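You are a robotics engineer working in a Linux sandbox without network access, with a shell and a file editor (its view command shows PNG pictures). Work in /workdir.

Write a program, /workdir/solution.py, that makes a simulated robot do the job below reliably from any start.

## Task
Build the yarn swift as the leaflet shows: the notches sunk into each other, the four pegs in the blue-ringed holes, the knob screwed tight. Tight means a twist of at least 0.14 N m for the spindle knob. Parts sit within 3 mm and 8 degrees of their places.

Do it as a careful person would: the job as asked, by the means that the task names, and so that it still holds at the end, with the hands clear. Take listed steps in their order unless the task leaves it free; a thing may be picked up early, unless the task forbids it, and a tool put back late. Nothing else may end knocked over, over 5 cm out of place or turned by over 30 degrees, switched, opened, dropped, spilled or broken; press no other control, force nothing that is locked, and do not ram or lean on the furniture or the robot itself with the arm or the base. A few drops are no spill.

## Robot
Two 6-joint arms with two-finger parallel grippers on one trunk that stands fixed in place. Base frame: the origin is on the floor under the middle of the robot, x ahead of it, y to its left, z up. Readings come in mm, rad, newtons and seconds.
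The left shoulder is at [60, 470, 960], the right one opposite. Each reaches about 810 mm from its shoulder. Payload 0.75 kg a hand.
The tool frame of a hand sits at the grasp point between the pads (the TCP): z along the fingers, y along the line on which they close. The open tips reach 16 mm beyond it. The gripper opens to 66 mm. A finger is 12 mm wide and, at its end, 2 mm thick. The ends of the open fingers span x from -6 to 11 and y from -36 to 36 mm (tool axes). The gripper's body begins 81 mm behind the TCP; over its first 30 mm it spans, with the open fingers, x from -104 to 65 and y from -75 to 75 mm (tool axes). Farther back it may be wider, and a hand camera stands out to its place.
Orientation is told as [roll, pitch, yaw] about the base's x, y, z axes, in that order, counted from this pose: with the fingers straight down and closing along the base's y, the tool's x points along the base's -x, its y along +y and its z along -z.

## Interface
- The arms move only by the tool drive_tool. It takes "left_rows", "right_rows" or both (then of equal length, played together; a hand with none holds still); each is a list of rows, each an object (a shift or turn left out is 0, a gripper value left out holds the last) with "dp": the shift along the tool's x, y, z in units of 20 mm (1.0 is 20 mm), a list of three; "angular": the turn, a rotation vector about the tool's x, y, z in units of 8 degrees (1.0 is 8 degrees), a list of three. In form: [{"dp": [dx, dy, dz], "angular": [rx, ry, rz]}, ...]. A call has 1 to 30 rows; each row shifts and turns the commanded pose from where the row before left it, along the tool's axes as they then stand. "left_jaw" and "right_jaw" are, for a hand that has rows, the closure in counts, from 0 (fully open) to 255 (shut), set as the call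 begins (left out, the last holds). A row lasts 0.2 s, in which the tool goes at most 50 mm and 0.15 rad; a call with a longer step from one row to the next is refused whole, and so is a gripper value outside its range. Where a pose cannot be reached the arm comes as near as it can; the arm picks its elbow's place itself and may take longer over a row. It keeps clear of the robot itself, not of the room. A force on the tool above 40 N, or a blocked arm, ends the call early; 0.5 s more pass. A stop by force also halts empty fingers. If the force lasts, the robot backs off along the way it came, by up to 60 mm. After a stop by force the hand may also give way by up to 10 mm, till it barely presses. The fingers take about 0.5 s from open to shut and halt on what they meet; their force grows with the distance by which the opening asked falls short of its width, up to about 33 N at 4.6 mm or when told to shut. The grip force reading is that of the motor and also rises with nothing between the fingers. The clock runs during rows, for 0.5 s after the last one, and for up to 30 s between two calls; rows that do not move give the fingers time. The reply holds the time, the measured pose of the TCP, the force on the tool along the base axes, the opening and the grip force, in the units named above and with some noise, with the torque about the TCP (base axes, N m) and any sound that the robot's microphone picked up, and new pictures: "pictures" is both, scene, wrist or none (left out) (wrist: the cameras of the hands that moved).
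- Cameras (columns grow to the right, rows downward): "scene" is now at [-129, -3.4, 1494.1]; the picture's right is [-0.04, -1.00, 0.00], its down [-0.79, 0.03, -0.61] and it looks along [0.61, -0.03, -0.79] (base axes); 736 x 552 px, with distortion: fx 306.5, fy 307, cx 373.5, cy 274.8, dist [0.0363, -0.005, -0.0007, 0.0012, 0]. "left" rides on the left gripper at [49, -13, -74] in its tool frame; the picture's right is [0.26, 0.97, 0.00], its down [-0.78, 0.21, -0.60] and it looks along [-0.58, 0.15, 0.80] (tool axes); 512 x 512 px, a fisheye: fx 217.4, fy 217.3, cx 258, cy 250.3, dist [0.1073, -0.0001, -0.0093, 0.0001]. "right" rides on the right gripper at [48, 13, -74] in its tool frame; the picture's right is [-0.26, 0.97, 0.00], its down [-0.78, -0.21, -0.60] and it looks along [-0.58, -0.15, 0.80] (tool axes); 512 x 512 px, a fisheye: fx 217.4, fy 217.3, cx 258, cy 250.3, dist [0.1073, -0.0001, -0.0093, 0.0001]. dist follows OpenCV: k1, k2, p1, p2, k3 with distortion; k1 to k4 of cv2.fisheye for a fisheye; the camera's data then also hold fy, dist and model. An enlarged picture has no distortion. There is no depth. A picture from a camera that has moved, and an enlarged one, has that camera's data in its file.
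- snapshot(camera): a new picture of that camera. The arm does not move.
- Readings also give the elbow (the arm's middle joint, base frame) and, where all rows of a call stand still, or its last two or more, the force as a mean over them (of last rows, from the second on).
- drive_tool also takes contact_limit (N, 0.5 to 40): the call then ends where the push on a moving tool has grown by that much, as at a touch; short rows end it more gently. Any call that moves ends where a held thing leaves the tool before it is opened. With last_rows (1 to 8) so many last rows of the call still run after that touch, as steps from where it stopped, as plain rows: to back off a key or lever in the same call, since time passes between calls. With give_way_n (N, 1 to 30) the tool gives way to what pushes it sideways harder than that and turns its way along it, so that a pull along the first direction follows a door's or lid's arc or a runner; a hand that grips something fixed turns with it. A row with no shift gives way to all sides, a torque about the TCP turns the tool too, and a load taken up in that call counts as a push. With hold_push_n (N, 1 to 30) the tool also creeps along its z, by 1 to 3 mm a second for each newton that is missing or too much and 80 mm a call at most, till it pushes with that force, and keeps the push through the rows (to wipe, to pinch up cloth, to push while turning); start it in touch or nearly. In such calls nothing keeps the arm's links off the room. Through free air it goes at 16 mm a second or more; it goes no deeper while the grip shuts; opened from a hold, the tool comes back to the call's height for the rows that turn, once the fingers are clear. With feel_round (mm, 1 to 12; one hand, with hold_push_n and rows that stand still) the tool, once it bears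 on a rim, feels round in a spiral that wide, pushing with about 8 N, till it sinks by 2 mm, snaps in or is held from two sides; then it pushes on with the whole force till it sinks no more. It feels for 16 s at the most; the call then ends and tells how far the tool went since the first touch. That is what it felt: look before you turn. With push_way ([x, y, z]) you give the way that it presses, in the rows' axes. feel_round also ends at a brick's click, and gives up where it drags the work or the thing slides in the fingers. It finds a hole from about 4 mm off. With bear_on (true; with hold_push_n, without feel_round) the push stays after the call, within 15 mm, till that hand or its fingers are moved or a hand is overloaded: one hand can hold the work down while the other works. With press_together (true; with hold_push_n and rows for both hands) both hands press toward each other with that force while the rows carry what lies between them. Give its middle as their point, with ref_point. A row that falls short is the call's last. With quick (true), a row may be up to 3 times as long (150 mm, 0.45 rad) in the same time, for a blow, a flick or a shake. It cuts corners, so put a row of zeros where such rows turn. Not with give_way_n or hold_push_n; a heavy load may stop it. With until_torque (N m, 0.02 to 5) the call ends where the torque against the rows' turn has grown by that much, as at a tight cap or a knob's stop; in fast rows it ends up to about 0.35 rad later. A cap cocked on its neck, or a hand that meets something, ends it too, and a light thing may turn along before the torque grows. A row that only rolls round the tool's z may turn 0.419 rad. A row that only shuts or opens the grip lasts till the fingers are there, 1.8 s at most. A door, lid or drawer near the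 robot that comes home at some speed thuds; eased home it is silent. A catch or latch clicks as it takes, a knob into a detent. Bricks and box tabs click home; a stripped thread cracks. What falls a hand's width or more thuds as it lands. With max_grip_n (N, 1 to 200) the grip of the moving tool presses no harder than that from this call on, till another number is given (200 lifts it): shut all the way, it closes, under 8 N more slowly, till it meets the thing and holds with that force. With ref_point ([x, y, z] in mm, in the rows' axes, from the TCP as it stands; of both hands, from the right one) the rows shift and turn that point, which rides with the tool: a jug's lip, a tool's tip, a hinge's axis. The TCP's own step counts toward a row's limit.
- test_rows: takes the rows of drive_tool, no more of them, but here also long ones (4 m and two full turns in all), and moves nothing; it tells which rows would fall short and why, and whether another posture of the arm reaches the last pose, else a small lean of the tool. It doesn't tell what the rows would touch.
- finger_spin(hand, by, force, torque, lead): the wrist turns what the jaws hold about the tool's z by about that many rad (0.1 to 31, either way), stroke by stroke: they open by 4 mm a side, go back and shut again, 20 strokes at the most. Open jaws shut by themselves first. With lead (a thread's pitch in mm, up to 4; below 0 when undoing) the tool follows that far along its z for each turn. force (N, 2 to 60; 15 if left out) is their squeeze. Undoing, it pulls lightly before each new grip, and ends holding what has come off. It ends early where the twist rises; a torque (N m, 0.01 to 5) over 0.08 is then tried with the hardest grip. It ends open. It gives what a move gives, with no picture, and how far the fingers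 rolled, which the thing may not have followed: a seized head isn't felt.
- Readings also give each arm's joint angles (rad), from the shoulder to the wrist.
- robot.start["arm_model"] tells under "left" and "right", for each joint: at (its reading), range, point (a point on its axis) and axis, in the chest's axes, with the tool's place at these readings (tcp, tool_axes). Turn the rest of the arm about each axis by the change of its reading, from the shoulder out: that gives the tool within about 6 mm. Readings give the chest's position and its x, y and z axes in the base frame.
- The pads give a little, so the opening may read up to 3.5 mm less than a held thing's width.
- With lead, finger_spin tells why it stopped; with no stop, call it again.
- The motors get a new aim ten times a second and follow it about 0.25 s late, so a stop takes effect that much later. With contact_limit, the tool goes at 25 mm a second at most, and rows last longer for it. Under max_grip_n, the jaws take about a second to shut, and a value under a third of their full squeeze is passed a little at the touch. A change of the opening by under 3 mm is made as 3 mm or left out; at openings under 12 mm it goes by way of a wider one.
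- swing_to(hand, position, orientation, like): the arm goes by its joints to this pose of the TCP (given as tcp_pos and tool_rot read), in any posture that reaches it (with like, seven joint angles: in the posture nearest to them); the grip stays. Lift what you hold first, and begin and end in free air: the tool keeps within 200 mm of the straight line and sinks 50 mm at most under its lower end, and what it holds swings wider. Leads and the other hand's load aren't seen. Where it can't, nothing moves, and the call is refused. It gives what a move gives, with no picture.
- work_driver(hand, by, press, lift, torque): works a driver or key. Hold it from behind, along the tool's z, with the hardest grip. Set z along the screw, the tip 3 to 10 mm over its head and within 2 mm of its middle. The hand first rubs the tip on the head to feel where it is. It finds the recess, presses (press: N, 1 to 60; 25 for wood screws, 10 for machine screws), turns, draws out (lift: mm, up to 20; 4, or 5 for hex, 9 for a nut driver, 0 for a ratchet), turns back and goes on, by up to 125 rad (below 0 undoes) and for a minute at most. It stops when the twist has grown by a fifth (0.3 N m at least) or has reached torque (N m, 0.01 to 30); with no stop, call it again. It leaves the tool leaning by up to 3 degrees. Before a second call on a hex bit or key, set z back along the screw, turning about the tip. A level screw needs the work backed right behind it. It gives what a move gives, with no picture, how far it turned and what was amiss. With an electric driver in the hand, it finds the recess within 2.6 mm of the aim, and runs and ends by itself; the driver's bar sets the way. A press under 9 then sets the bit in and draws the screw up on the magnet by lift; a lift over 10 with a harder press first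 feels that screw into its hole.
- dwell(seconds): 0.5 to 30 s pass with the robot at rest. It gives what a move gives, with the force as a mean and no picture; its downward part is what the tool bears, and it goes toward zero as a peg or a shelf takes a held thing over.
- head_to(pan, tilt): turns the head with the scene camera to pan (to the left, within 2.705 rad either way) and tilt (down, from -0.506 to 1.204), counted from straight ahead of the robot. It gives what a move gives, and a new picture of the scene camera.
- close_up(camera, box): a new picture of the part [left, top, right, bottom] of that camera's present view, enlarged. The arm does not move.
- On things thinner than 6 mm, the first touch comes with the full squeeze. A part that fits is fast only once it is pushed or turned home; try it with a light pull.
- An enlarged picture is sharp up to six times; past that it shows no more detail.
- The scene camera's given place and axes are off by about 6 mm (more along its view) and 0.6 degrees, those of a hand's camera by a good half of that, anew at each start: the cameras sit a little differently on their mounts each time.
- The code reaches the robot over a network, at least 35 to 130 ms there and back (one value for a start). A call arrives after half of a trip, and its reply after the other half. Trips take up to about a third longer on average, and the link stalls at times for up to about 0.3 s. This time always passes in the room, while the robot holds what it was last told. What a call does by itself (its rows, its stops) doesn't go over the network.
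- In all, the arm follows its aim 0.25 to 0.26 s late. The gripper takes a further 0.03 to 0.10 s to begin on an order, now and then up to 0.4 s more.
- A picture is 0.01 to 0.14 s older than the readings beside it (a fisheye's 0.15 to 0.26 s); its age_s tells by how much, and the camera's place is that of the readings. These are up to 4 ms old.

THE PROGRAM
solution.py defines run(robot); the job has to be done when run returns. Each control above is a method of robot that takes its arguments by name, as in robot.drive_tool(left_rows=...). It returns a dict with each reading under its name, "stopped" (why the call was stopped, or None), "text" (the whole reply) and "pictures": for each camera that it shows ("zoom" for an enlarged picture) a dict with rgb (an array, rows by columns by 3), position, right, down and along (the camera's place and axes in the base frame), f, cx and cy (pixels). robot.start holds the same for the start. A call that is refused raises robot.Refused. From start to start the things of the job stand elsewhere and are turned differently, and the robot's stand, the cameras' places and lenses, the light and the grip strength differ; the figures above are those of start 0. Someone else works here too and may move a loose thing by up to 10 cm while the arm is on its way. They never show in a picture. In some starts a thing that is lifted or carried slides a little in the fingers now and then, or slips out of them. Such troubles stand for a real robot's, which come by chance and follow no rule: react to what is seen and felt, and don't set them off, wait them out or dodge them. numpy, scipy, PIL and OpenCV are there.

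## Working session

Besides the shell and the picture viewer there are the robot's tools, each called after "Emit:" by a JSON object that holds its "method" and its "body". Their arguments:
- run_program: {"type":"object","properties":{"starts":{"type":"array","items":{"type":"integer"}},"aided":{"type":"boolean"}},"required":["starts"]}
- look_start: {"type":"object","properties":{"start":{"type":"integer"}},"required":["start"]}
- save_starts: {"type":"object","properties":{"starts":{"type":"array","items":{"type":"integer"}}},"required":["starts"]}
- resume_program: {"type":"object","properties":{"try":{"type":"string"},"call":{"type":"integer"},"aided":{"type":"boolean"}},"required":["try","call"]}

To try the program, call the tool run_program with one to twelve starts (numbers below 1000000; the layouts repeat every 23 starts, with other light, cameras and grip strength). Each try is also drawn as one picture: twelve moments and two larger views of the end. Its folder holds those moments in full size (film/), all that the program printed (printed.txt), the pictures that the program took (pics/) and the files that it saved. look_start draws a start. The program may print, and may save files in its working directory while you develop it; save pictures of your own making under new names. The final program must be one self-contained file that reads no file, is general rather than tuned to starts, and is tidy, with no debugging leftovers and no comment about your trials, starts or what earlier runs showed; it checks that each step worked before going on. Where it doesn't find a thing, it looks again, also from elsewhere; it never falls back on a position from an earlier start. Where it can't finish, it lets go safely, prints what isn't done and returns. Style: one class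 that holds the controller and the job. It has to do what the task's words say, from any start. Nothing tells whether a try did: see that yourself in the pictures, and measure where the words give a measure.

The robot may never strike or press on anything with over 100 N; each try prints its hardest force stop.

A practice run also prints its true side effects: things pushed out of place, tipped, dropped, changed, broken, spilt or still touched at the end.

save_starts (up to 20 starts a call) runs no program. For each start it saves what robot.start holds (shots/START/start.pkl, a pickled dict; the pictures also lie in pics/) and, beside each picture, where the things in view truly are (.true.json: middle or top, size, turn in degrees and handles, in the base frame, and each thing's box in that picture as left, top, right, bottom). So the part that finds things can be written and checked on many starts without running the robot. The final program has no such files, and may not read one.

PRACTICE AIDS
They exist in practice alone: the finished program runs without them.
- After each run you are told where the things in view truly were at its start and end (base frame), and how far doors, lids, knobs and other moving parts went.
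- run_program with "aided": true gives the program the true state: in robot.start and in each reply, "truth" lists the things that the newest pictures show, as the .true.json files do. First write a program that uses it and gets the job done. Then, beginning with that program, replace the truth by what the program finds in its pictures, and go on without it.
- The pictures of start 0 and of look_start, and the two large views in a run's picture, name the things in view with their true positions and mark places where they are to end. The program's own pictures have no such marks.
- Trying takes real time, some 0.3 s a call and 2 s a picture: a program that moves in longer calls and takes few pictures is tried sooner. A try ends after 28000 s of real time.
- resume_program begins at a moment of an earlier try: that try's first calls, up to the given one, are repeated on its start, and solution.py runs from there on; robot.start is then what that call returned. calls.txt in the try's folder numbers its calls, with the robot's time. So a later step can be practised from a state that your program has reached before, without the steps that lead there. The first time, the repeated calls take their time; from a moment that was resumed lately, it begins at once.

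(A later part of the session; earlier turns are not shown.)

```bash
cd /workdir && cat src/e_job.py
```

```text
# ---------------------------------------------------------------- the job

STROKE = 1.5 * np.pi
SNUG, TIGHT = 0.1, 0.24
PATIENCE = 6

# Where to aim, try after try, when a part catches: x and y at a hole, the yaw in degrees at a notch.
PROBES = [(0, 0, 0), (0, 0, 0), (1.5, 0, 0.8), (-1.5, 0, -0.8), (0, 1.5, 0), (0, -1.5, 1.5), (0, 0, -1.5),
          (2, 2, 0.5), (-2, -2, -0.5), (-2, 2, 2.2), (2, -2, -2.2), (0, 0, 0)]

# From where the left hand looks over the table: x, y, heading and lean in degrees. The right hand mirrors it.
VIEWPOINTS = [(430, 330, -20, 0), (400, 140, -100, 0), (480, 250, -20, 25), (400, 430, 70, 0)]


class Setback(Exception):
    """A step has not worked; it may be tried again after a new look at the table."""


class SwiftBuilder:
    """Keeps a model of the table true to the pictures, and moves the arms to build the swift."""

    def __init__(self, robot):
        self.robot = robot
        self.arms = [make_arm(robot.start, side) for side in SIDES]
        self.parts = kit()
        self.foot, self.block = self.parts['long foot'], self.parts['block']
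        self.missing, self.done = set(self.parts), set()
        self.head = frame('head')
        self.stand = frame('stand', [box('unknown', -300, 182, -640, 640, 780, 837)])
        self.leaflet = frame('leaflet', [box('unknown', 0, 200, -205, 205, 0, 60),
                                         box('unknown', 15, 190, -205, 205, 60, 140),
                                         box('unknown', 40, 160, -205, 205, 140, 270)])
        self.leaflet.pose = flat(2000, 0, TABLE)
        self.table = self.site = None
        self.note(robot.start)

    # ------------------------------------------------------------ moving

    def note(self, reply):
        for arm in self.arms:
            arm.joints, arm.gap = solve(arm, read_pose(reply, arm.side)), reply[arm.side + '_finger_gap']
            arm.hand.pose = true_pose(arm, arm.joints)
            for blade, sign in zip(arm.fingers, (1, -1)):
                blade.pose = rigid((0, sign * arm.gap / 2, 0))
        return reply

    def lead(self, arm, commands, gap=None, **options):
        """Sends the arm through these joint commands. Tells whether it was stopped."""
        poses = [chain(arm, arm.command)[0]]
        for command in commands:
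            only_rolls = np.abs(command - arm.command)[:5].max() < 1e-9
            poses += between(poses[-1], chain(arm, command)[0], 45, 0.4 if only_rolls else 0.14)
            arm.command = command
        rows = rows_through(poses) + [{}] * (2 if gap is None else 4)
        if gap is not None:
            options[arm.side + '_jaw'] = int(np.clip((FULL_GAP - gap) * 255 / FULL_GAP, 0, 255))
            arm.shut = gap == 0
        for first in range(0, len(rows), 30):
            reply = self.note(self.robot.drive_tool(**{arm.side + '_rows': rows[first:first + 30]}, **options))
            if reply['stopped']:
                self.anchor(arm)
                break
        if arm.held and arm.gap < width_of(arm.held) - 6:
            part, arm.held = arm.held, None
            part.parent, part.pose = arm.source
            self.missing.add(part.name)
            raise Setback(f'the {part.name} has slipped out of the fingers')
        return bool(reply['stopped'])

    def anchor(self, arm):
        """Tells the arm by numbers to stay where it is, so that all later rows start from a known command."""
        arm.command = command_for(arm, arm.joints, 0)
        pose = chain(arm, arm.command)[0]
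        angles = Rotation.from_matrix(pose[:3, :3] @ TOOL_DOWN).as_euler('xyz')
        self.note(self.robot.swing_to(hand=arm.side, position=pose[:3, 3].tolist(), orientation=angles.tolist()))
        arm.lag_doubt[:, 0, 0] += 0.005 ** 2

    def drive(self, arm, path, gap=None, free=True):
        """Leads the arm through these joint readings, allowing for its droop and its joints' friction."""
        before, last, way, commands = arm.joints, arm.joints, np.zeros(6), []
        for joints in path:
            moves = np.abs(joints - last) > 0.001
            way, last = np.where(moves, np.sign(joints - last), way), np.where(moves, joints, last)
            commands.append(command_for(arm, joints, way))
        if self.lead(arm, commands, gap):
            raise Setback(f'the {arm.side} hand was stopped on its way')
        if free:
            learn_lags(arm, before, way)

    def move(self, arm, goal, step=15.0, free=True):
        """A straight move of the tool to a true pose; free tells that it is not meant to touch anything."""
        self.drive(arm, [readings_for(arm, pose) for pose in between(arm.hand.pose, goal, step)], free=free)

    def rise(self, arm, height, **options):
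        self.move(arm, moved(arm.hand.pose, height * UP), **options)

    def settle(self, arm, goal, point=PINCH, tolerance=1.3):
        """Repeats a move till this point of the tool is where the goal puts it."""
        for _ in range(3):
            miss = (carry(arm.hand.pose, point) - carry(goal, point)) * (1, 1, 0.5)
            if np.linalg.norm(miss) < tolerance and np.linalg.norm(turn_of(inverse(goal) @ arm.hand.pose)) < 0.02:
                break
            self.move(arm, goal)

    def set_gap(self, arm, gap):
        self.lead(arm, [], gap)

    def things(self, *but):
        """The parts whose places are known, without these and what they carry."""
        but += tuple(self.parts[name] for name in self.missing)
        return [part for part in self.parts.values() if not any(carries(node, part) for node in but)]

    def holder(self, part):
        return next((arm for arm in self.arms if arm.held is part), None)

    def other(self, arm):
        return self.arms[arm is self.arms[0]]

    def clearance(self, arm, poses, gap):
        """How much room the whole arm and what it holds have at each of these tool poses."""
        balls = finger_balls(gap)
        if arm.held:
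            balls = np.vstack([balls, spread_balls(arm.held.pose[None], part_balls(arm.held))[0]])
        balls = np.hstack([spread_balls(poses, balls), arm_balls(arm, poses)])
        distance = room(balls, self.things(arm.hand) + [self.stand, self.leaflet])
        return np.minimum(np.minimum(distance, (balls[..., 2] - balls[..., 3]).min(1) - TABLE), self.apart(arm, balls))

    def apart(self, arm, balls):
        """How far each set of balls keeps from the other arm, less a margin."""
        other = self.other(arm)
        pose = other.hand.pose[None]
        least = np.full(balls.shape[:2], np.inf)
        for *centre, radius in np.hstack([arm_balls(other, pose), spread_balls(pose, finger_balls(other.gap)[8::2])])[0]:
            least = np.minimum(least, np.linalg.norm(balls[..., :3] - centre, axis=2) - balls[..., 3] - radius)
        return least.min(1) - 10

    def travel(self, arm, goal, gap=None):
        """Takes the tool to a pose in free air, by the lowest way that keeps clear of everything."""
        start, widest, best = arm.hand.pose, max(arm.gap, gap or 0), (-np.inf, None)
        low = min(start[2, 3], goal[2, 3])
        for height in low + np.array([0, 25, 50, 75, 100, 130, 160, 200, 250, 300]):
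            raised = [moved(pose, max(height - pose[2, 3], 0) * UP) for pose in (start, goal)]
            ends = [np.clip(readings_for(arm, pose), arm.lowest, arm.highest) for pose in raised]
            path = [readings_for(arm, pose) for pose in between(start, raised[0], 20)]
            path += list(np.linspace(*ends, int(np.max(np.abs(ends[1] - ends[0]) / JOINT_PACE)) + 2))
            path += [readings_for(arm, pose) for pose in between(raised[1], goal, 20)]
            path = np.clip(path, arm.lowest, arm.highest)
            poses = np.array([true_pose(arm, joints) for joints in path])
            distance = self.clearance(arm, poses, widest)
            away = [np.linalg.norm(poses[:, :2, 3] - end[:2, 3], axis=1) + 150 * np.abs(path - joints)[:, 3:].max(1)
                    for end, joints in zip((start, goal), ends)]
            wanted = np.minimum(np.minimum(distance[0] + 0.4 * away[0], distance[-1] + 0.4 * away[1]) - 4, 20)
            spare = np.min(distance - wanted)
            best = max(best, (spare, path), key=lambda option: option[0])
            if spare >= 0:
                break
        if best[0] < -12:
            raise Setback(f'there is no free way for the {arm.side} hand')
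        self.drive(arm, best[1], gap)

    def park(self, arm):
        goal = tool_pose((230, SIDES[arm.side] * 660, 1000), SIDES[arm.side] * 45 * DEG)
        if np.linalg.norm(arm.hand.pose[:3, 3] - goal[:3, 3]) > 40 and not arm.held:
            self.travel(arm, goal)

    # ------------------------------------------------------------ seeing

    def scenery(self):
        hands = [node for arm in self.arms for node in arm.fingers + [arm.hand]]
        return self.things() + [self.stand, self.leaflet] + hands

    def play(self, part):
        """How far a part may have gone since it was last seen, as a covariance in its own axes."""
        if self.holder(part):
            return doubt_of(2, 2, 0.04, 0.04 if is_bar(part) else 0.001)
        if part.parent is None:
            return sliding(part, 2)
        return doubt_of(0.3, 0.2, 0.005, {'lower arm': 0.05, 'upper arm': 0.01, 'short foot': 0.01}.get(part.name, 0))

    def scene_picture(self):
        for arm in self.arms:
            self.park(arm)
        wide = self.note(self.robot.head_to(pan=0, tilt=0.9))['pictures']['scene']
        tiles = []
        for span in ((-780, -230), (-270, 270), (230, 780)):
            corners = [(x, y, z) for x, z in ((210, TABLE), (780, TABLE + 60)) for y in span]
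            pixels = project(wide, carry(inverse(given_pose(wide)), corners))[0]
            edges = np.clip(np.r_[pixels.min(0), pixels.max(0)], 0, wide['rgb'].shape[1::-1] * 2)
            tiles.append(self.robot.close_up(camera='scene', box=edges.round().tolist())['pictures']['zoom'])
        if self.table is None:
            self.head.pose = given_pose(wide)
        return develop(stitch(tiles), self.head)

    def snapshot(self, arm):
        return develop(self.robot.snapshot(camera=arm.side)['pictures'][arm.side], arm.camera)

    def find_table(self, picture):
        """The table's outline and the place of the leaflet."""
        look, seen, green = plan_view(picture, TABLE)
        self.table = cv2.convexHull(GRID[largest(green)][:, :2].astype(np.float32))
        paper = seen & ~green & (likeness(look, 'nylon') > 0.3) & self.on_table(GRID) & (GRID[..., 0] > 450)
        paper = largest(cv2.morphologyEx(paper.astype(np.uint8), cv2.MORPH_OPEN, np.ones((5, 5))))
        columns = np.flatnonzero(paper.any(0))
        if len(columns) * CELL < 200:
            return
        front = GRID[paper.argmax(0)[columns], columns]
        lines = [(slope, np.median(front[:, 0] - slope * front[:, 1])) for slope in np.arange(-0.7, 0.7, 0.01)]
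        slope, x = min(lines, key=lambda line: np.minimum(np.abs(front[:, 0] - np.polyval(line, front[:, 1])), 10).sum())
        y = np.mean(np.percentile(front[np.abs(front[:, 0] - x - slope * front[:, 1]) < 8, 1], (0, 100)))
        self.leaflet.pose = flat(x + slope * y, y, TABLE, -np.arctan(slope))

    def on_table(self, points, margin=0.0):
        corners = self.table[:, 0].astype(float)
        inward = unit(np.roll(corners, -1, 0) - corners)[:, ::-1] * (-1, 1)
        return (np.asarray(points)[..., :2] @ inward.T - (inward * corners).sum(1)).min(-1) > margin

    def locate(self, picture, part):
        """Fits a part, with all it carries, to a picture, starting near its place in the model.

        Returns the share of its borders that were found, and how many were expected."""
        bodies, is_long = self.scenery(), (part.high - part.low).max() > 100
        if self.holder(part):
            slides = spread(rigid(PINCH), (14, 2), 0, (14, 2), 0, (0.4, 0.04), 0)
            poses, doubt = [slide @ rigid(-PINCH) @ part.pose for slide in slides], self.play(part)
        elif part.parent is None:
            level = flat(*part.pose[:3, 3], yaw_of(part.pose) if tilt_of(part.pose) < 1 else 0)
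            slides = spread(level, (45 if is_bar(part) else 9, 3), (9, 3), 0, 0, 0, (0.05, 0.025) if is_long else 0)
            poses, doubt = [slide @ inverse(level) @ part.pose for slide in slides], sliding(part, 6)
        else:
            poses = spread(part.pose, 0, 0, (21, 1.5), 0, 0, (0.6, 0.03) if is_bar(part) else 0)
            doubt = doubt_of(1, 3, 0.03, 0.03 * is_bar(part))
        search(picture, bodies, part, poses)
        tally = fit([picture], bodies, [(part, doubt)], (6, 3, 2))[0]
        count, found = sum(tally[body.name] for body in self.things() if carries(part, body))
        return found / max(count, 15), count

    def places_for(self, picture, part):
        """Where a missing part may be, by the picture's colours: (score, parent, pose)."""
        places = [(0.7, part.parent, part.pose)] if part.pose[2, 3] or part.parent else []
        if part.name == self.next_step() and part.name in SEATS:
            places.append((0.7, self.parts[SEATS[part.name][0]], SEATS[part.name][1]))
        eye = world(picture['camera'])[:3, 3]
        for rest, (length, width, height) in rests_of(part):
            look, seen, _ = plan_view(picture, TABLE + height / 2)
            chance = likeness(look, list(LOOKS)[part.solids[0].material]) * seen
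            chance *= picture['camera'] is not self.head or self.on_table(GRID, -10)
            cells = chance > 0.1
            chance[cells] *= trace(self.scenery(), eye, unit(GRID[cells] + (TABLE + height / 2) * UP - eye))[2] < 0
            yaws = (0,) if part is not self.foot and tilt_of(rest) < 1 else np.arange(2 if length > 50 else 12) * np.pi / (
                1 if length > 50 else 6)
            for score, place in patches(chance, length, width, 3):
                places += [(score, None, place @ flat(0, 0, TABLE, yaw) @ rest) for yaw in yaws]
        return places

    def seek(self, picture):
        """Looks for the missing parts all over a picture."""
        for name in [name for name in SEEK_ORDER if name in self.missing]:
            part = self.parts[name]
            if part.parent is not None and part.parent.name in self.missing or self.block.name in self.missing and is_stick(part):
                continue
            best = (0.0, part.parent, part.pose)
            places = self.places_for(picture, part)
            self.missing.remove(name)
            for score, part.parent, part.pose in places:
                match = self.locate(picture, part)[0]
                if match > 0.6:
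                    best = max(best, (match + score - 0.2 * (tilt_of(part.pose) > 1), part.parent, part.pose),
                               key=lambda option: option[0])
            score, part.parent, part.pose = best
            if not score:
                self.missing.add(name)
            elif part is self.block and self.parts['post'].parent is None and 'post' in self.missing:
                self.find_sticks(picture)
                return self.seek(picture)

    def find_sticks(self, picture):
        """Finds which holes of the block hold the pegs and the post."""
        holes = [flat(k * BLOCK_PITCH, 0, 8) for k in range(-2, 3)]
        shafts = np.array([carry(self.block.pose @ hole, np.outer(np.arange(30, 90, 5), UP)) for hole in holes])
        look = looks_of(sample(picture['balanced'], project(picture, carry(inverse(world(picture['camera'])), shafts))[0]))
        red = likeness(look, 'red').mean(1).argmax()
        for stick, hole in zip(filter(is_stick, self.parts.values()), [holes.pop(red)] + holes):
            stick.parent, stick.pose = self.block, hole
            self.missing.discard(stick.name)

    def survey(self):
        """Checks with the scene camera that every part is where the model has it, and looks for those that are not."""
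        picture = self.scene_picture()
        if self.table is None:
            self.find_table(picture)
            self.seek(picture)
        free = [(part, sliding(part, 8) if part.parent is None else self.play(part)) for part in self.things()]
        priors = [part.pose for part, _ in free]
        tally = fit([picture], self.scenery(), [(self.head, doubt_of(5, 7, 0.01, 0.01))] + free, (6, 3, 2, 2))[0]
        for (part, _), prior in zip(free, priors):
            count, found = tally[part.name]
            if found < 0.55 * count - 4 and not self.holder(part):
                part.pose = prior
                if part.parent is None or is_stick(part):
                    self.missing.add(part.name)
        self.seek(picture)
        return picture

    def look(self, arm, loose=None, picture=None):
        """Fits the hand and the parts to a picture of its camera and learns the arm's errors from it.

        loose is a part that may have moved more than usual. Returns, per part, the share of its borders found."""
        picture = picture or self.snapshot(arm)
        keep = np.r_[np.ones(24), np.full(6, error_terms(arm, arm.joints)[4])]
        arm.errors, arm.seen_at = arm.errors * keep.reshape(5, 6), arm.joints
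        arm.doubt = arm.doubt * np.outer(keep, keep) + np.diag((1.03 - keep ** 2) * (np.arange(30) >= 24)
                                                              * ERROR_SIGMAS.ravel() ** 2)
        arm.hand.pose = expected = true_pose(arm, arm.joints)
        slopes, bodies = error_slopes(arm), self.scenery()
        doubt = slopes @ arm.doubt @ slopes.T
        free = [(arm.hand, doubt)] + [(part, sliding(part, 4.5) if part is loose else self.play(part))
                                      for part in self.things()]
        priors = [arm.hold if node is arm.held else node.pose for node, _ in free]
        if np.trace(doubt[3:, 3:]) > 0.03 ** 2:
            turns = spread(np.eye(4), 0, 0, 0, (0.18, 0.02), (0.18, 0.02), (0.15, 0.03))
            search(picture, bodies, arm.hand, [expected @ arm.camera.pose @ turn @ inverse(arm.camera.pose)
                                               for turn in turns], 4)
        tally, covariance = fit([picture], bodies, free, (14, 7, 3, 2), priors)
        shares = {name: found / max(count, 10) for name, (count, found) in tally.items()}
        count, found = sum((tally[part.name] for part in self.things(arm.hand)), np.zeros(2))
        agrees = found > 0.5 * count + 10
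        for (node, _), prior in zip(free[1:], priors[1:]):
            unseen = shares[node.name] < 0.4 and not any(child.parent is node for child in self.things())
            if unseen or not (agrees or node is arm.held):
                node.pose = prior
        if agrees:
            gain = arm.doubt @ slopes.T @ np.linalg.inv(doubt)
            arm.errors = arm.errors + (gain @ twist_of(inverse(expected) @ arm.hand.pose)).reshape(5, 6)
            arm.doubt = arm.doubt - gain @ (doubt - covariance[:6, :6]) @ gain.T
        arm.hand.pose = true_pose(arm, arm.joints)
        if arm.held:
            self.follow_slide(arm, picture, shares[arm.held.name])
        return shares

    def follow_slide(self, arm, picture, share):
        """Takes the held part's place in the fingers anew if it has slid."""
        part, fitted = arm.held, arm.held.pose
        if share < 0.6 and self.locate(picture, part)[0] < max(share + 0.1, 0.5):
            part.pose = fitted
        slide = twist_of(inverse(rigid(PINCH)) @ part.pose @ inverse(arm.hold) @ rigid(PINCH))
        if np.linalg.norm(slide / (2.5, 2.5, 2.5, 0.045, 0.045, 0.045)) > 1:
            arm.hold = part.pose

    def look_at(self, arm, part, picture=None):
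        """A look that has to show this part, which may have been pushed a little."""
        if self.look(arm, lineage(part)[-1], picture).get(part.name, 0) < 0.45:
            raise Setback(f'the {part.name} is not where it was')

    def look_around(self, arm):
        """Learns how the camera sits on the hand and how the arm errs, and looks for missing parts from close by."""
        sign, mount = SIDES[arm.side], doubt_of(4, 4, 0.005, 0.005)
        self.park(self.other(arm))
        for x, y, heading, lean in VIEWPOINTS:
            self.travel(arm, tool_pose((x, sign * y, 940), sign * heading * DEG, lean * DEG), FULL_GAP)
            picture, before = self.snapshot(arm), arm.camera.pose
            if np.trace(mount) > 9:
                search(picture, arm.fingers, arm.camera,
                       [moved(arm.mount, shift) for shift in itertools.product(np.arange(-12, 13, 1.5), repeat=3)])
            tally, covariance = fit([picture], arm.fingers, [(arm.camera, mount)], (5, 3, 2), [before])
            if tally['finger'][1] > 0.6 * tally['finger'][0]:
                mount = covariance
            else:
                arm.camera.pose = before
            self.look(arm, picture=picture)
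            self.seek(picture)

    def sits(self, picture, part):
        """Whether a part is seen on its seat; if so the model puts it right there, else where it is seen."""
        seat = part.pose
        share, count = self.locate(picture, part)
        off = inverse(seat) @ part.pose
        if count < 15 or share > 0.45 and off[2, 3] < 2.8 and tilt_of(off) < 6 * DEG:
            part.pose = flat(*seat[:3, 3], yaw_of(part.pose if part.name == 'lower arm' and count >= 15 else seat))
            return True
        if share <= 0.45:
            part.pose = seat
        return False
```

```bash
cd /workdir && sed -n 1,250p src/f_job.py
```

```text
    # ------------------------------------------------------------ planning

    def effort(self, arm, poses, part, gap):
        """How awkward and how cramped each tool pose is while the hand takes or leaves this part."""
        _, first, copies = np.unique(poses.round(3).reshape(-1, 16) + 0.0, return_index=True, return_inverse=True, axis=0)
        poses = poses[first]
        cost = strain(arm, poses)
        rows = np.flatnonzero(np.isfinite(cost))
        if len(rows):
            bodies = self.things(part, arm.hand) + [self.stand, self.leaflet]
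            hand = arm_balls(arm, poses[rows])
            distance = np.minimum(room(hand, bodies), (hand[..., 2] - hand[..., 3]).min(1) - TABLE)
            cost[rows] += crowding(distance - 3, 20)
            cost[rows] += crowding(room(spread_balls(poses[rows], finger_balls(gap)), bodies, 10) + 1.5, 10)
        return cost[copies.ravel()]

    def plan(self, part, seat, to_mount=False):
        """The best hand and grip for taking a part to a seat, with the turn of the seat that suits."""
        best, turns, holder = SimpleNamespace(cost=np.inf), turns_of(part), self.holder(part)
        for arm in [holder] if holder else self.arms:
            grips, cost = inverse(part.pose)[None], np.zeros(1)
            if not holder:
                grips, cost = grips_of(part, to_mount)
                poses = world(part) @ grips
                cost = cost + self.effort(arm, poses, part, width_of(part) + 9)
                cost += crowding(room(arm_balls(arm, poses), [part]), 10)
                grips, cost = grips[np.isfinite(cost)], cost[np.isfinite(cost)]
            if not len(grips):
                continue
            poses = moved((seat @ turns @ grips[:, None]).reshape(-1, 4, 4), to_mount * drop_of(part) * UP)
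            total = cost[:, None] + self.effort(arm, poses, part, width_of(part) + 6).reshape(len(grips), -1)
            g, t = np.unravel_index(total.argmin(), total.shape)
            if total[g, t] < best.cost:
                best = SimpleNamespace(cost=total[g, t], arm=arm, grip=grips[g], turn=turns[t])
        return best

    def best_turn(self, arm, seat, turns):
        """Which of these turns of the held part suits the arm best at this seat."""
        part = arm.held
        poses = moved(seat @ turns @ inverse(part.pose), (drop_of(part) + 3) * UP)
        cost = np.minimum(self.effort(arm, poses, part, arm.gap + 6), 50) + np.minimum(strain(arm, poses), 500)
        if part.name == 'knob':
            cost = np.abs(solve(arm, poses)[:, 5] + STROKE / 2)
        return turns[cost.argmin()]

    def loose_parts(self):
        return self.things(self.foot, self.block, *(arm.hand for arm in self.arms))

    def reach_cost(self, part, seats):
        """Roughly how hard each of these seats is to reach; a change of hands on the way counts against it."""
        grips, cost = (values[::1 if is_bar(part) else 8] for values in grips_of(part, True))
        near, far = sorted(self.arms, key=lambda arm: np.linalg.norm(world(part)[:3, 3] - arm.shoulder))
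        poses = (seats[:, None] @ grips).reshape(-1, 4, 4)
        near, far = ((strain(arm, poses).reshape(len(seats), -1) + cost).min(1) for arm in (near, far))
        return np.minimum(np.minimum(near, far + 18), 25)

    def choose_site(self):
        """Where the long foot should lie: on the table, in reach of both hands, with little to clear away."""
        sites = flats(np.arange(320, 480, 12), np.arange(-130, 131, 20), np.arange(24) * 15 * DEG)
        sites = np.concatenate([[self.foot.pose], sites])
        cost = np.r_[0, np.full(len(sites) - 1, 2.0)]
        feet, crown = spread_balls(sites, FEET), spread_balls(sites, CROWN)
        cost += 1.5 * (~self.on_table(feet, 18)).sum(1) + 20 * (~self.on_table(feet, -15)).any(1)
        cost += crowding(room(crown, [self.stand], 60) - 12, 40)
        fixed = [part for part in self.things() if carries(self.block, part)] + [self.leaflet]
        cost += crowding(room(feet, fixed, 60) - 12, 40) + crowding(room(crown, fixed, 100) - 25, 70)
        for name in ('peg 1', 'peg 2', 'peg 3', 'peg 4', 'post'):
            cost += (np.maximum(290 - (sites @ place_of(name))[:, 0, 3], 0) / 20) ** 2
        sites, cost = sites[cost < cost.min() + 15], cost[cost < cost.min() + 15]
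        for name in SEATS:
            cost += self.reach_cost(self.parts[name], sites @ place_of(name))
        for part in self.loose_parts():
            cost += in_the_way(part, sites) * (3.0 if is_bar(part) else 2.0)
        options, post = [], self.parts['post']
        for k in np.argsort(cost)[:150]:
            if options and cost[k] > min(options)[0]:
                break
            self.site = sites[k]
            aside = {part.name for part in self.loose_parts() if in_the_way(part, sites[[k]])[0]}
            self.missing |= aside
            moving = 0 if np.array_equal(sites[k], self.foot.pose) else min(self.plan(self.foot, sites[k]).cost / 2, 6)
            options.append((cost[k] + moving + min(self.onward_cost(post, world(post)), 25), k))
            self.missing -= aside
        return sites[min(options)[1]]

    def choose_spot(self, part):
        """A plan to a free spot on the table, clear of the site, from which a part can go on to its seat."""
        spots = flats(np.arange(270, 600, 22), np.arange(-594, 600, 22), np.arange(12) * 15 * DEG if is_bar(part) else [0])
        if part is self.foot:
            spots = np.concatenate([spots, spots @ flat(0, 0, 0, np.pi)])
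        balls = spread_balls(spots, part_balls(part))
        keep = self.on_table(balls, 25).all(1) & (balls[..., 0].min(1) > 250)
        spots, balls = spots[keep], balls[keep]
        cost = crowding(room(balls, self.things(part) + [self.leaflet], 60) - 20, 35)
        if part is not self.foot:
            swift = frame('swift', [rod('unknown', 125 if part.name in ('short foot', 'spacer') else 165, 0, 20),
                                    box('unknown', 0, 200, -18, 18, 0, 20)])
            swift.pose = self.site
            cost += crowding(room(balls, [swift], 60) - 15, 30)
        cost += np.linalg.norm(spots[:, :2, 3] - world(part)[:2, 3], axis=1) / 400
        far = [np.linalg.norm(spots[:, :2, 3] - arm.shoulder[:2], axis=1) for arm in self.arms]
        best = SimpleNamespace(cost=np.inf)
        for reach in (np.min(far, 0), np.max(far, 0) - 60):
            ranking = cost + (np.maximum(reach - 520, 0) / 45) ** 2
            for _ in range(7):
                k = ranking.argmin()
                if not np.isfinite(ranking[k]):
                    break
                alike = np.linalg.norm(spots[:, :2, 3] - spots[k, :2, 3], axis=1) < 70
                ranking[alike & (np.abs(spots[:, :2, 0] @ spots[k, :2, 0]) > 0.9)] = np.inf
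                option = self.plan(part, spots[k])
                if option.cost + cost[k] < best.cost:
                    option.cost += cost[k] + min(self.onward_cost(part, spots[k]), 12)
                    if option.cost < best.cost:
                        best, best.spot = option, spots[k] @ option.turn
        return best

    def onward_cost(self, part, spot):
        """How hard it will be, when its turn has come, to take a part from this spot to its place in the swift."""
        poses = {name: self.site @ place_of(name) for name in STEPS[1:STEPS.index(part.name)]} | {part.name: spot}
        present = self.parts
        self.parts = present | {name: SimpleNamespace(**dict(vars(present[name]), pose=pose, parent=None))
                                for name, pose in poses.items()}
        cost = self.plan(self.parts[part.name], self.site @ place_of(part.name), part is not self.foot).cost
        self.parts = present
        return cost

    def choose_peg(self, part, seat):
        """Lets that peg bear this name which is easiest to take to the seat."""
        pegs = [peg for peg in self.things() if is_peg(peg) and peg.name not in self.done]
        if part.parent is self.block and part.name not in self.missing:
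            easiest = min(pegs, key=lambda peg: self.plan(peg, seat, True).cost)
            part.pose, part.parent, easiest.pose, easiest.parent = easiest.pose, easiest.parent, part.pose, part.parent

    # ------------------------------------------------------------ handling

    def grasp(self, part, plan):
        """Shuts the fingers on a part, by the plan's grip."""
        if not np.isfinite(plan.cost):
            raise Setback(f'no hand can take the {part.name} to its place')
        arm, grip, width = plan.arm, plan.grip, width_of(part)
        self.park(self.other(arm))
        pose, others = world(part) @ grip, self.things(part) + [self.stand, self.leaflet]
        gap = max(width + np.array([9, 13, 18, 24]), key=lambda gap: min(
            room(spread_balls(pose[None], finger_balls(gap)), others)[0], (gap - width) / 2))
        balls = spread_balls(world(part)[None], part_balls(part))[0]
        top = world(part)[2, 3] + 20 if is_bar(part) else (balls[:, 2] + balls[:, 3]).max()
        rise = top - carry(pose, TIPS)[:, 2].min()
        self.travel(arm, moved(pose, (rise + 25) * UP), gap)
        for height in (rise + 6, 0):
            self.look_at(arm, part)
            goal = moved(world(part) @ grip, height * UP)
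            self.move(arm, goal, step=8)
            self.settle(arm, goal)
        self.set_gap(arm, 0)
        if not width - 5 < arm.gap < width + 2:
            raise Setback(f'the fingers missed the {part.name}')

    def take(self, part, plan):
        """Takes a part by the plan's grip, lifts it and sees how it lies in the fingers."""
        if self.holder(part):
            return
        self.grasp(part, plan)
        arm = plan.arm
        arm.source = (part.parent, part.pose)
        attach(part, arm.hand)
        part.pose[1, 3] -= carry(part.pose, carry(plan.grip, PINCH))[1]
        arm.held, arm.hold = part, part.pose
        if is_peg(part) and arm.source[0] is not None and arm.source[0] is not self.block:
            self.twist(arm)
        self.rise(arm, 30 if is_stick(part) else 20, step=8)
        self.look(arm)

    def release(self, arm, parent):
        part, arm.held = arm.held, None
        self.set_gap(arm, width_of(part) + 12)
        attach(part, parent)

    def set_down(self, arm, spot):
        part = arm.held
        self.travel(arm, moved(spot, 22 * UP) @ inverse(part.pose))
        self.look(arm)
        self.move(arm, moved(spot, 6 * UP) @ inverse(part.pose), step=8)
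        self.move(arm, moved(spot, -1.5 * UP) @ inverse(part.pose), step=4, free=False)
        self.release(arm, None)
        part.pose = moved(spot, (part.pose - spot)[:3, 3] * (1, 1, 0))
        self.rise(arm, 45)
        self.look_at(arm, part)

    def set_aside(self, part):
        plan = self.choose_spot(part)
        self.take(part, plan)
        self.set_down(plan.arm, plan.spot)

    def clear_site(self, margin=0.0, but=None):
        for part in self.loose_parts():
            if part is not but and not is_stick(part) and in_the_way(part, self.site[None], margin)[0]:
                self.set_aside(part)

    def fetch(self, part, seat):
        """Takes a part in a grip that suits its seat, by way of a spot on the table if need be."""
        for _ in range(3):
            plan, holder = self.plan(part, seat, True), self.holder(part)
            if holder and np.isfinite(plan.cost) and not (part.name == 'knob' and off_axis(part)):
                return holder
            if holder and is_stick(part):
                self.put_back(holder)
            elif holder:
                self.set_aside(part)
            elif not is_stick(part) and (tilt_of(world(part)) > 1 or 9 < plan.cost > self.choose_spot(part).cost):
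                self.set_aside(part)
            else:
                self.take(part, plan)
        if not self.holder(part):
            raise Setback(f'no hand has got a good grip on the {part.name}')
        return self.holder(part)

    def put_back(self, arm):
        parent, pose = arm.source
        if parent is None:
            self.set_down(arm, pose)
        else:
            self.lower(arm, parent, pose, SEATS[arm.held.name][2])
            self.release(arm, parent)
            self.rise(arm, 45)

    def twist(self, arm):
        """Turns a peg that binds in its hole by an eighth of a turn."""
        part, place = arm.held, world(arm.held)
        turn = self.best_turn(arm, place, np.array([flat(0, 0, 0, sign * np.pi / 4) for sign in (1, -1)]))
        arm.hold = part.pose = part.pose @ inverse(turn)
        self.move(arm, place @ inverse(part.pose), free=False)

    def lower(self, arm, parent, seat, entry):
        """Lowers the held part over the spindle or into its hole, backing off and aiming anew where it catches."""
        part, end, offset = arm.held, drop_of(arm.held), np.eye(4)

        def goal(height):
            return world(parent) @ moved(seat @ offset, height * UP) @ inverse(part.pose)

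        def now():
            return inverse(world(parent) @ seat) @ world(part)

        def sinks():
            height = now()[2, 3]
            while height > end + 3:
                start, target = height, max(height - (9 if height > entry - 16 else 14), end - 2)
                self.move(arm, goal(target), step=4, free=False)
                height = now()[2, 3]
```

```bash
cd /workdir && sed -n 251,470p src/f_job.py; cat dev/exp.py dev/x5.py dev/x6.py
```

```text
                if height > start - 0.35 * (start - target) and height > end + 3:
                    return False
            return True

        self.travel(arm, goal(entry + 20))
        level = entry
        for attempt, (x, y, yaw) in enumerate(PROBES):
            self.look_at(arm, parent if is_peg(part) else lineage(parent)[-1])
            if level < entry - 15:
                offset = flat(*now()[:2, 3], 0, yaw * DEG)
            else:
                offset = flat(x, y, 0) if level > entry - 5 else flat(x / 2, y / 2, 0)
            self.move(arm, goal(level + 4), step=5)
            if not attempt:
                self.look(arm)
            self.settle(arm, goal(level + 4), carry(part.pose, (0, 0, 0)), 0.9)
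            if sinks():
                return
            if is_peg(part) and now()[2, 3] < entry - 8:
                self.twist(arm)
                if sinks():
                    return
            level = entry if is_stick(part) else now()[2, 3]
            self.rise(arm, level + 6 - now()[2, 3], step=5, free=False)
        raise Setback(f'the {part.name} does not go down')

    def press_home(self, arm, part):
        """Presses a notched bar down with the fingertips on both sides of the spindle; tells how high it stays."""
        top = world(part)[2, 3] + part.top

        def above():
            return carry(arm.hand.pose, TIPS)[:, 2].min() - top

        self.rise(arm, 8 + drop_of(part) - above())
        self.set_gap(arm, 19)
        place = moved(arm.hand.pose, -above() * UP)
        for _ in range(4):
            height = above()
            self.move(arm, moved(place, max(height - 16, -7) * UP), step=5, free=False)
            if above() < 2 or above() > height - 2:
                break
        return above()

    def roll(self, arm, angle, pace, **options):
        """Turns the wrist alone to this angle. Tells whether it was stopped."""
        rolls = np.linspace(arm.command[5], angle, int(abs(angle - arm.command[5]) / pace) + 2)[1:]
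        return self.lead(arm, [np.r_[arm.command[:5], roll] for roll in rolls], **options)

    def stroke(self, arm, hub, angle, pace, press, torque):
        """Rolls the wrist while pressing down as if the hand had to go press mm below the hub.

        Tells whether the twist has grown to the given torque."""
        low, high = (command_for(arm, readings_for(arm, moved(hub, -depth * UP)), 0)[:5] for depth in (press, 0))
        self.lead(arm, [np.r_[low, arm.command[5]]])
        if self.roll(arm, angle, pace, until_torque=torque):
            return True
        self.lead(arm, [np.r_[high, arm.command[5]]])
        return False

    def screw_tight(self, arm, knob):
        """Turns the gripped knob down till it is tight. The hand's push keeps the swift from turning along."""
        start = hub = arm.hand.pose
        snug = False
        for _ in range(24):
            if arm.joints[5] > STROKE / 2 - 0.3:
                self.set_gap(arm, width_of(knob) + 12)
                self.roll(arm, -STROKE / 2, 0.38)
                self.look_at(arm, self.foot)
                hub = moved(start, carry(world(knob), (0, 0, 14 + PINCH[2])) - start[:3, 3])
                self.settle(arm, hub, np.zeros(3), 1.5)
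                self.set_gap(arm, 0)
                if arm.gap < 25:
                    self.missing.add(knob.name)
                    raise Setback('the fingers missed the knob')
            before = arm.joints[5]
            if not snug:
                snug = self.stroke(arm, hub, STROKE / 2, 0.25, 17, SNUG)
            elif self.stroke(arm, hub, before + 0.7, 0.04, 24, TIGHT):
                return
            else:
                snug = False
            knob.pose = flat(0, 0, max(knob.pose[2, 3] - (arm.joints[5] - before) / (2 * np.pi), 78))
        raise Setback('the knob does not get tight')

    # ------------------------------------------------------------ the steps

    def get_ready(self):
        for arm in self.arms:
            self.anchor(arm)
        self.survey()
        for arm in self.arms:
            self.look_around(arm)
        self.stand.pose = rigid(np.mean([arm.errors[2, :3] for arm in self.arms], 0))

    def lay_long_foot(self):
        """Lays the long foot where both hands can work on it."""
        for arm in self.arms:
            if arm.held and arm.held is not self.foot:
                self.set_aside(arm.held)
        if not self.holder(self.foot):
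            self.site = self.choose_site()
            self.clear_site()
            for part in self.loose_parts():
                if not is_bar(part) and not is_stick(part) and self.onward_cost(part, part.pose) > 7:
                    self.set_aside(part)
        if np.abs((self.site - world(self.foot))[:3] / (0.05, 0.05, 0.05, 8)).max() > 1:
            if self.plan(self.foot, self.site).cost > 12:
                self.set_aside(self.foot)
            plan = self.plan(self.foot, self.site)
            self.take(self.foot, plan)
            self.set_down(plan.arm, self.site)

    def mount(self, part):
        """Brings a part to its seat and sees that it sits there."""
        parent, seat, entry = SEATS[part.name]
        parent, self.site = self.parts[parent], self.foot.pose
        if is_bar(part) and not self.holder(part):
            self.clear_site(-10, part)
        if is_peg(part):
            self.choose_peg(part, world(parent) @ seat)
        if part.name == 'knob' and part.parent is parent:
            plan = self.plan(part, world(part))
            self.grasp(part, plan)
            arm = plan.arm
        else:
            arm = self.fetch(part, world(parent) @ seat)
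            seat = seat @ self.best_turn(arm, world(parent) @ seat, turns_of(part))
            self.lower(arm, parent, seat, entry)
        if part.name == 'knob':
            if arm.held:
                arm.held, part.parent, part.pose = None, parent, moved(seat, drop_of(part) * UP)
            self.screw_tight(arm, part)
            self.set_gap(arm, width_of(part) + 12)
        else:
            self.release(arm, parent)
        part.pose = seat
        if part.name in ('short foot', 'upper arm'):
            self.press_home(arm, part)
        self.rise(arm, 45)
        picture = self.snapshot(arm)
        self.look(arm, self.foot, picture)
        if not self.sits(picture, part):
            raise Setback(f'the {part.name} does not sit in its place')

    def check(self):
        """With the hands clear, sees that the pegs and the post still stand in their holes."""
        picture = self.survey()
        for part in filter(is_stick, self.parts.values()):
            if part.name in self.missing or not carries(self.foot, part) or not self.sits(picture, part):
                self.done.discard(part.name)
                raise Setback(f'the {part.name} has left its place')

    def recover(self):
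        """Gets the hands clear after a setback and brings the model up to date."""
        for arm in self.arms:
            if arm.shut and not arm.held:
                self.set_gap(arm, arm.gap + 12)
            if arm.hand.pose[2, 3] < 880:
                self.rise(arm, min(900 - arm.hand.pose[2, 3], 110), free=False)
        self.survey()
        for arm in self.arms:
            if self.missing and not any(arm.held for arm in self.arms):
                self.look_around(arm)
        self.done -= {part.name for part in self.parts.values() if is_stick(part) and not carries(self.foot, part)}

    def next_step(self):
        return next((step for step in STEPS if step not in self.done), None)

    def do(self, step):
        needed = [name for name in (step, 'long foot') if name in self.missing]
        if step == 'overview':
            self.get_ready()
        elif needed:
            raise Setback(f'the {needed[0]} is not to be seen')
        elif step == 'long foot':
            self.lay_long_foot()
        elif step == 'final check':
            self.check()
        else:
            self.mount(self.parts[step])

    def build(self):
        """Takes the steps in their order, each of them again after a setback."""
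        setbacks, upset = dict.fromkeys(STEPS, 0), False
        while self.next_step() and setbacks[self.next_step()] < PATIENCE:
            step = self.next_step()
            try:
                if upset:
                    self.recover()
                else:
                    self.do(step)
                    self.done.add(step)
                upset = False
            except (Setback, self.robot.Refused) as setback:
                print(f'{step}: {setback}')
                setbacks[step], upset = setbacks[step] + 1, True
        self.leave()

    def leave(self):
        """Lets go of everything, takes the hands away and tells what is not done."""
        for arm in self.arms:
            try:
                if arm.held:
                    self.put_back(arm)
                elif arm.shut:
                    self.set_gap(arm, arm.gap + 12)
                self.park(arm)
            except (Setback, self.robot.Refused) as setback:
                print(f'The {arm.side} hand is not clear: {setback}')
        undone = [step for step in STEPS if step not in self.done]
        print('Not done: ' + ', '.join(undone) if undone else 'The swift is built.')


def run(robot):
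    SwiftBuilder(robot).build()


import pickle, time, os, traceback
from PIL import Image
np.set_printoptions(precision=2, suppress=True, linewidth=220)
def overlay(pic,bodies,s=1.5,reach=2):
    e=expected_edges(pic,bodies,narrow=8); off,cl=measure_edges(pic,e,reach)
    im=cv2.resize(pic['rgb'],None,fx=s,fy=s,interpolation=cv2.INTER_CUBIC).copy()
    for p,o,c in zip(e.pixels,off,cl):
        col=(0,255,255) if c>0.2 and abs(o)<1.3 else ((255,0,255) if c>0.2 else (255,0,0))
        cv2.circle(im,tuple(int(round(v)) for v in (p+0.5)*s-0.5),1,col,-1)
    return im
def F(v,n=1): return '['+' '.join(f'{x:.{n}f}' for x in v)+']'
def six(T): return F(twist_of(T)*[1,1,1,57.3,57.3,57.3])
class Spy:
    def __init__(s,robot): s.r=robot; s.n=0; s.start=robot.start; s.Refused=robot.Refused; s.truth=None; s.last=robot.start
    def __getattr__(s,name):
        def call(**k):
            s.n+=1; r=getattr(s.r,name)(**k)
            if r.get('truth'): s.truth=r['truth']
            if 'left_tcp_pos' in r: s.last=r
            if r.get('stopped') or 'sound' in r.get('text','').lower() or 'heard' in r.get('text','').lower(): log('  !',name,[l[:90] for l in r['text'].split('\n') if not l.startswith(('left_','right_','chest','head','t:','left j','right j'))],'M',r.get('right_moment'),r.get('left_moment'))
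            return r
        return call
OUT=None; SPY=None; PICS=True
def log(*a): print(f'[{SPY.n}]',*a,file=OUT,flush=True)
class Dev(SwiftBuilder):
    def look(s,arm,loose=None,picture=None):
        picture=picture or s.snapshot(arm); before=arm.hand.pose; P={p.name:p.pose for p in s.things()}
        r=super().look(arm,loose,picture)
        names=[p.name for p in (loose,arm.held) if p and p.name in P]
        if s.parts['lower arm'].parent is s.foot and 'lower arm' in P: names.append('lower arm')
        log('look',arm.side,'hand',six(inverse(before)@arm.hand.pose),*[f'| {n} {r[n]:.2f} {six(inverse(P[n])@s.parts[n].pose)}' for n in dict.fromkeys(names)],'' if names else {n:round(float(v),2) for n,v in r.items() if v>0})
        if PICS: Image.fromarray(overlay(picture,s.scenery())).save(f'o{SPY.n:03d}.jpg',quality=85)
        return r
    def locate(s,picture,part):
        p=part.pose; r=super().locate(picture,part)
        if r[0]>0.45 or part.parent is not None: log('  locate',part.name,part.parent and part.parent.name,F(r,2),six(inverse(p)@part.pose),'at',F(world(part)[:3,3],0))
        return r
    def survey(s):
        pic=super().survey(); log('SURVEY missing',s.missing,'cpu',round(time.process_time()))
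        if PICS: Image.fromarray(overlay(pic,s.scenery(),1)).save(f's{SPY.n:03d}.jpg',quality=85)
        return pic
    def state(s,arm,tag,goal=None):
        r=SPY.last; h=arm.side
        log(tag,'' if goal is None else F(np.r_[arm.hand.pose[:3,3]-goal[:3,3],turn_of(arm.hand.pose@inverse(goal))*57.3]),'F',F(r[h+'_wrist_force'],0),'gap',arm.gap,*(['h',F((inverse(s.goal())@world(arm.held))[:3,3])] if arm.held and getattr(s,'goal',None) else []))
    def move(s,arm,goal,**k):
        r=super().move(arm,goal,**k); s.state(arm,'  move',goal); return r
    def lower(s,arm,parent,seat,entry):
        s.goal=lambda:world(parent)@seat; n=SPY.n
        try: super().lower(arm,parent,seat,entry)
        finally: s.goal=None; log('LOWERED',SPY.n-n,'calls')
    def travel(s,arm,goal,gap=None):
        super().travel(arm,goal,gap); s.state(arm,'travel',goal)
    def set_gap(s,arm,gap):
        r=super().set_gap(arm,gap); s.state(arm,'  gap'); return r
    def grasp(s,part,plan):
        if plan.cost<1e9: log('TAKE',part.name,plan.arm.side,'cost',round(plan.cost,1),'at',F(carry(plan.grip,PINCH),0),'z',F(plan.grip[:3,2],2),'cpu',round(time.process_time()))
        super().grasp(part,plan)
    def stroke(s,arm,*a,**k):
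        r=super().stroke(arm,*a,**k); log('  stroke',a[1:],'q6',round(arm.joints[5],2),'tcp',F((inverse(world(s.foot))@arm.hand.pose)[:3,3]),'M',SPY.last[arm.side+'_moment'][2],'F',SPY.last[arm.side+'_wrist_force'][2]); return r
    def press_home(s,*a):
        r=super().press_home(*a); log('PRESSED',round(r,1)); return r
    def twist(s,arm): log('TWIST'); super().twist(arm)
    def follow_slide(s,arm,*a):
        h=arm.hold; super().follow_slide(arm,*a)
        if arm.hold is not h: log('SLIDE',arm.held.name,six(rigid(-PINCH)@arm.hold@inverse(h)@rigid(PINCH)))
    def release(s,arm,parent):
        part=arm.held
        if parent: log('RELEASE',part.name,six(inverse(world(parent)@SEATS[part.name][1])@world(part)))
        super().release(arm,parent)
    def choose_site(s):
        t=time.process_time(); r=super().choose_site(); log('SITE',six(r),'from',six(s.foot.pose),round(time.process_time()-t,1)); return r
    def choose_spot(s,part,*a):
        t=time.process_time(); r=super().choose_spot(part,*a); log('SPOT',part.name,round(r.cost,1),six(r.spot) if r.cost<1e9 else '',round(time.process_time()-t,1)); return r
    def do(s,step):
        keep(s,f'c{SPY.n}'); log('STEP',step,'t',SPY.last['t'])
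        try: super().do(step)
        except Exception as e: log('SETBACK',repr(e)); raise
    def recover(s):
        keep(s,f'c{SPY.n}'); log('RECOVER')
        try: super().recover()
        except Exception as e: log('SETBACK',repr(e)); raise
    def leave(s):
        super().leave(); log('END',[k for k in STEPS if k not in s.done],'t',SPY.last['t'],'cpu',round(time.process_time()),'arms',round(yaw_of(s.parts['lower arm'].pose)/DEG,1))
    def zoom(s,point,size=60):
        w=s.robot.snapshot(camera='scene')['pictures']['scene']; u,v=project(w,carry(inverse(s.head.pose),[point]))[0][0]
        z=s.robot.close_up(camera='scene',box=[u-size,v-size*.75,u+size,v+size*.75])['pictures']['zoom']
        Image.fromarray(z['rgb']).save(f'z{SPY.n:03d}.jpg',quality=92)
def begin(robot):
    global OUT,SPY
    OUT=open('out.txt','w'); SPY=Spy(robot); return Dev(SPY)
def keep(b,name):
    if PICS: pickle.dump({k:v for k,v in b.__dict__.items() if k not in('robot','goal')},open(name+'.pkl','wb'))
def resume(robot,folder,n):
    global OUT,SPY
    OUT=open('out.txt','w'); SPY=Spy(robot); SPY.n=n; b=Dev.__new__(Dev); b.__dict__.update(pickle.load(open(f'/workdir/runs/{folder}/c{n}.pkl','rb'))); b.robot=SPY
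    for name,new in kit().items():
        old=b.parts[name]; old.__dict__.update({k:v for k,v in new.__dict__.items() if k not in('pose','parent')})
    return b
def truth(b,arm,tag,*names):
    r=b.robot.snapshot(camera=arm.side if arm else 'scene')
    log('TRUTH',tag,*[f"| {t['name'][:10]} {F(t['centre'],0)} y{t['yaw']:.0f} t{t['tilt']}" for t in r.get('truth') or [] if any(n in t['name'] for n in names)])
def run(robot):
    begin(robot).build()
def pegs(b,tag):
    T=b.robot.snapshot(camera='scene')['truth']
    a=[t for t in T if 'lower' in t['name']][0]; u=[t for t in T if 'upper' in t['name']][0]; f=[t for t in T if 'long' in t['name']][0]
    log('T',tag,'Fz',SPY.last['right_wrist_force'][2],f"foot t{f['tilt']} arm y{a['yaw']:.0f} lo{a['foot_top_z'][1]-808:.0f} up{u['foot_top_z'][1]-808:.0f}",*[f"| z{t['centre'][2]-846:.0f} y{(t['yaw']-a['yaw'])%90:.0f} t{t['tilt']}" for t in T if 'skein' in t['name'] and t['centre'][2]>825])
def run(robot):
    b=resume(robot,'035_start24',306); arm=b.arms[1]; p=b.parts['peg 3']
    parent,seat,entry=SEATS['peg 3']; parent=b.parts[parent]
    b.choose_peg(p,world(parent)@seat); b.fetch(p,world(parent)@seat)
    seat=seat@flat(0,0,0,135*DEG)
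    goal=lambda h: world(parent)@moved(seat,h*UP)@inverse(p.pose)
    now=lambda: F((inverse(world(parent)@seat)@world(p))[:3,3])
    b.travel(arm,goal(36)); b.look_at(arm,parent); b.move(arm,goal(20),step=5); b.look(arm); b.settle(arm,goal(20),carry(p.pose,(0,0,0)),0.7)
    keep(b,f'c{SPY.n}'); log('KEPT')
    b.move(arm,goal(11),step=4,free=False); pegs(b,'in '+now())
    for h in (3,3,5,2,8,4,1,1,0,0,-1,-1,-2,-2,-3):
        b.move(arm,goal(h+5),step=4,free=False); b.move(arm,goal(h),step=4,free=False); pegs(b,f'h{h} '+now())
        grip=p.pose; arm.held=None; b.set_gap(arm,24); pegs(b,'   open')
        T=SPY.truth
        if max(t['centre'][2] for t in T if 'skein' in t['name'])>847: break
        b.move(arm,goal(0.5),step=4); b.settle(arm,goal(0.5),PINCH,0.8); b.set_gap(arm,0); pegs(b,'   shut '+now())
        p.pose=inverse(arm.hand.pose)@world(parent)@seat; arm.held=p; arm.hold=p.pose
        b.move(arm,goal(5),step=4,free=False); b.look(arm)
```

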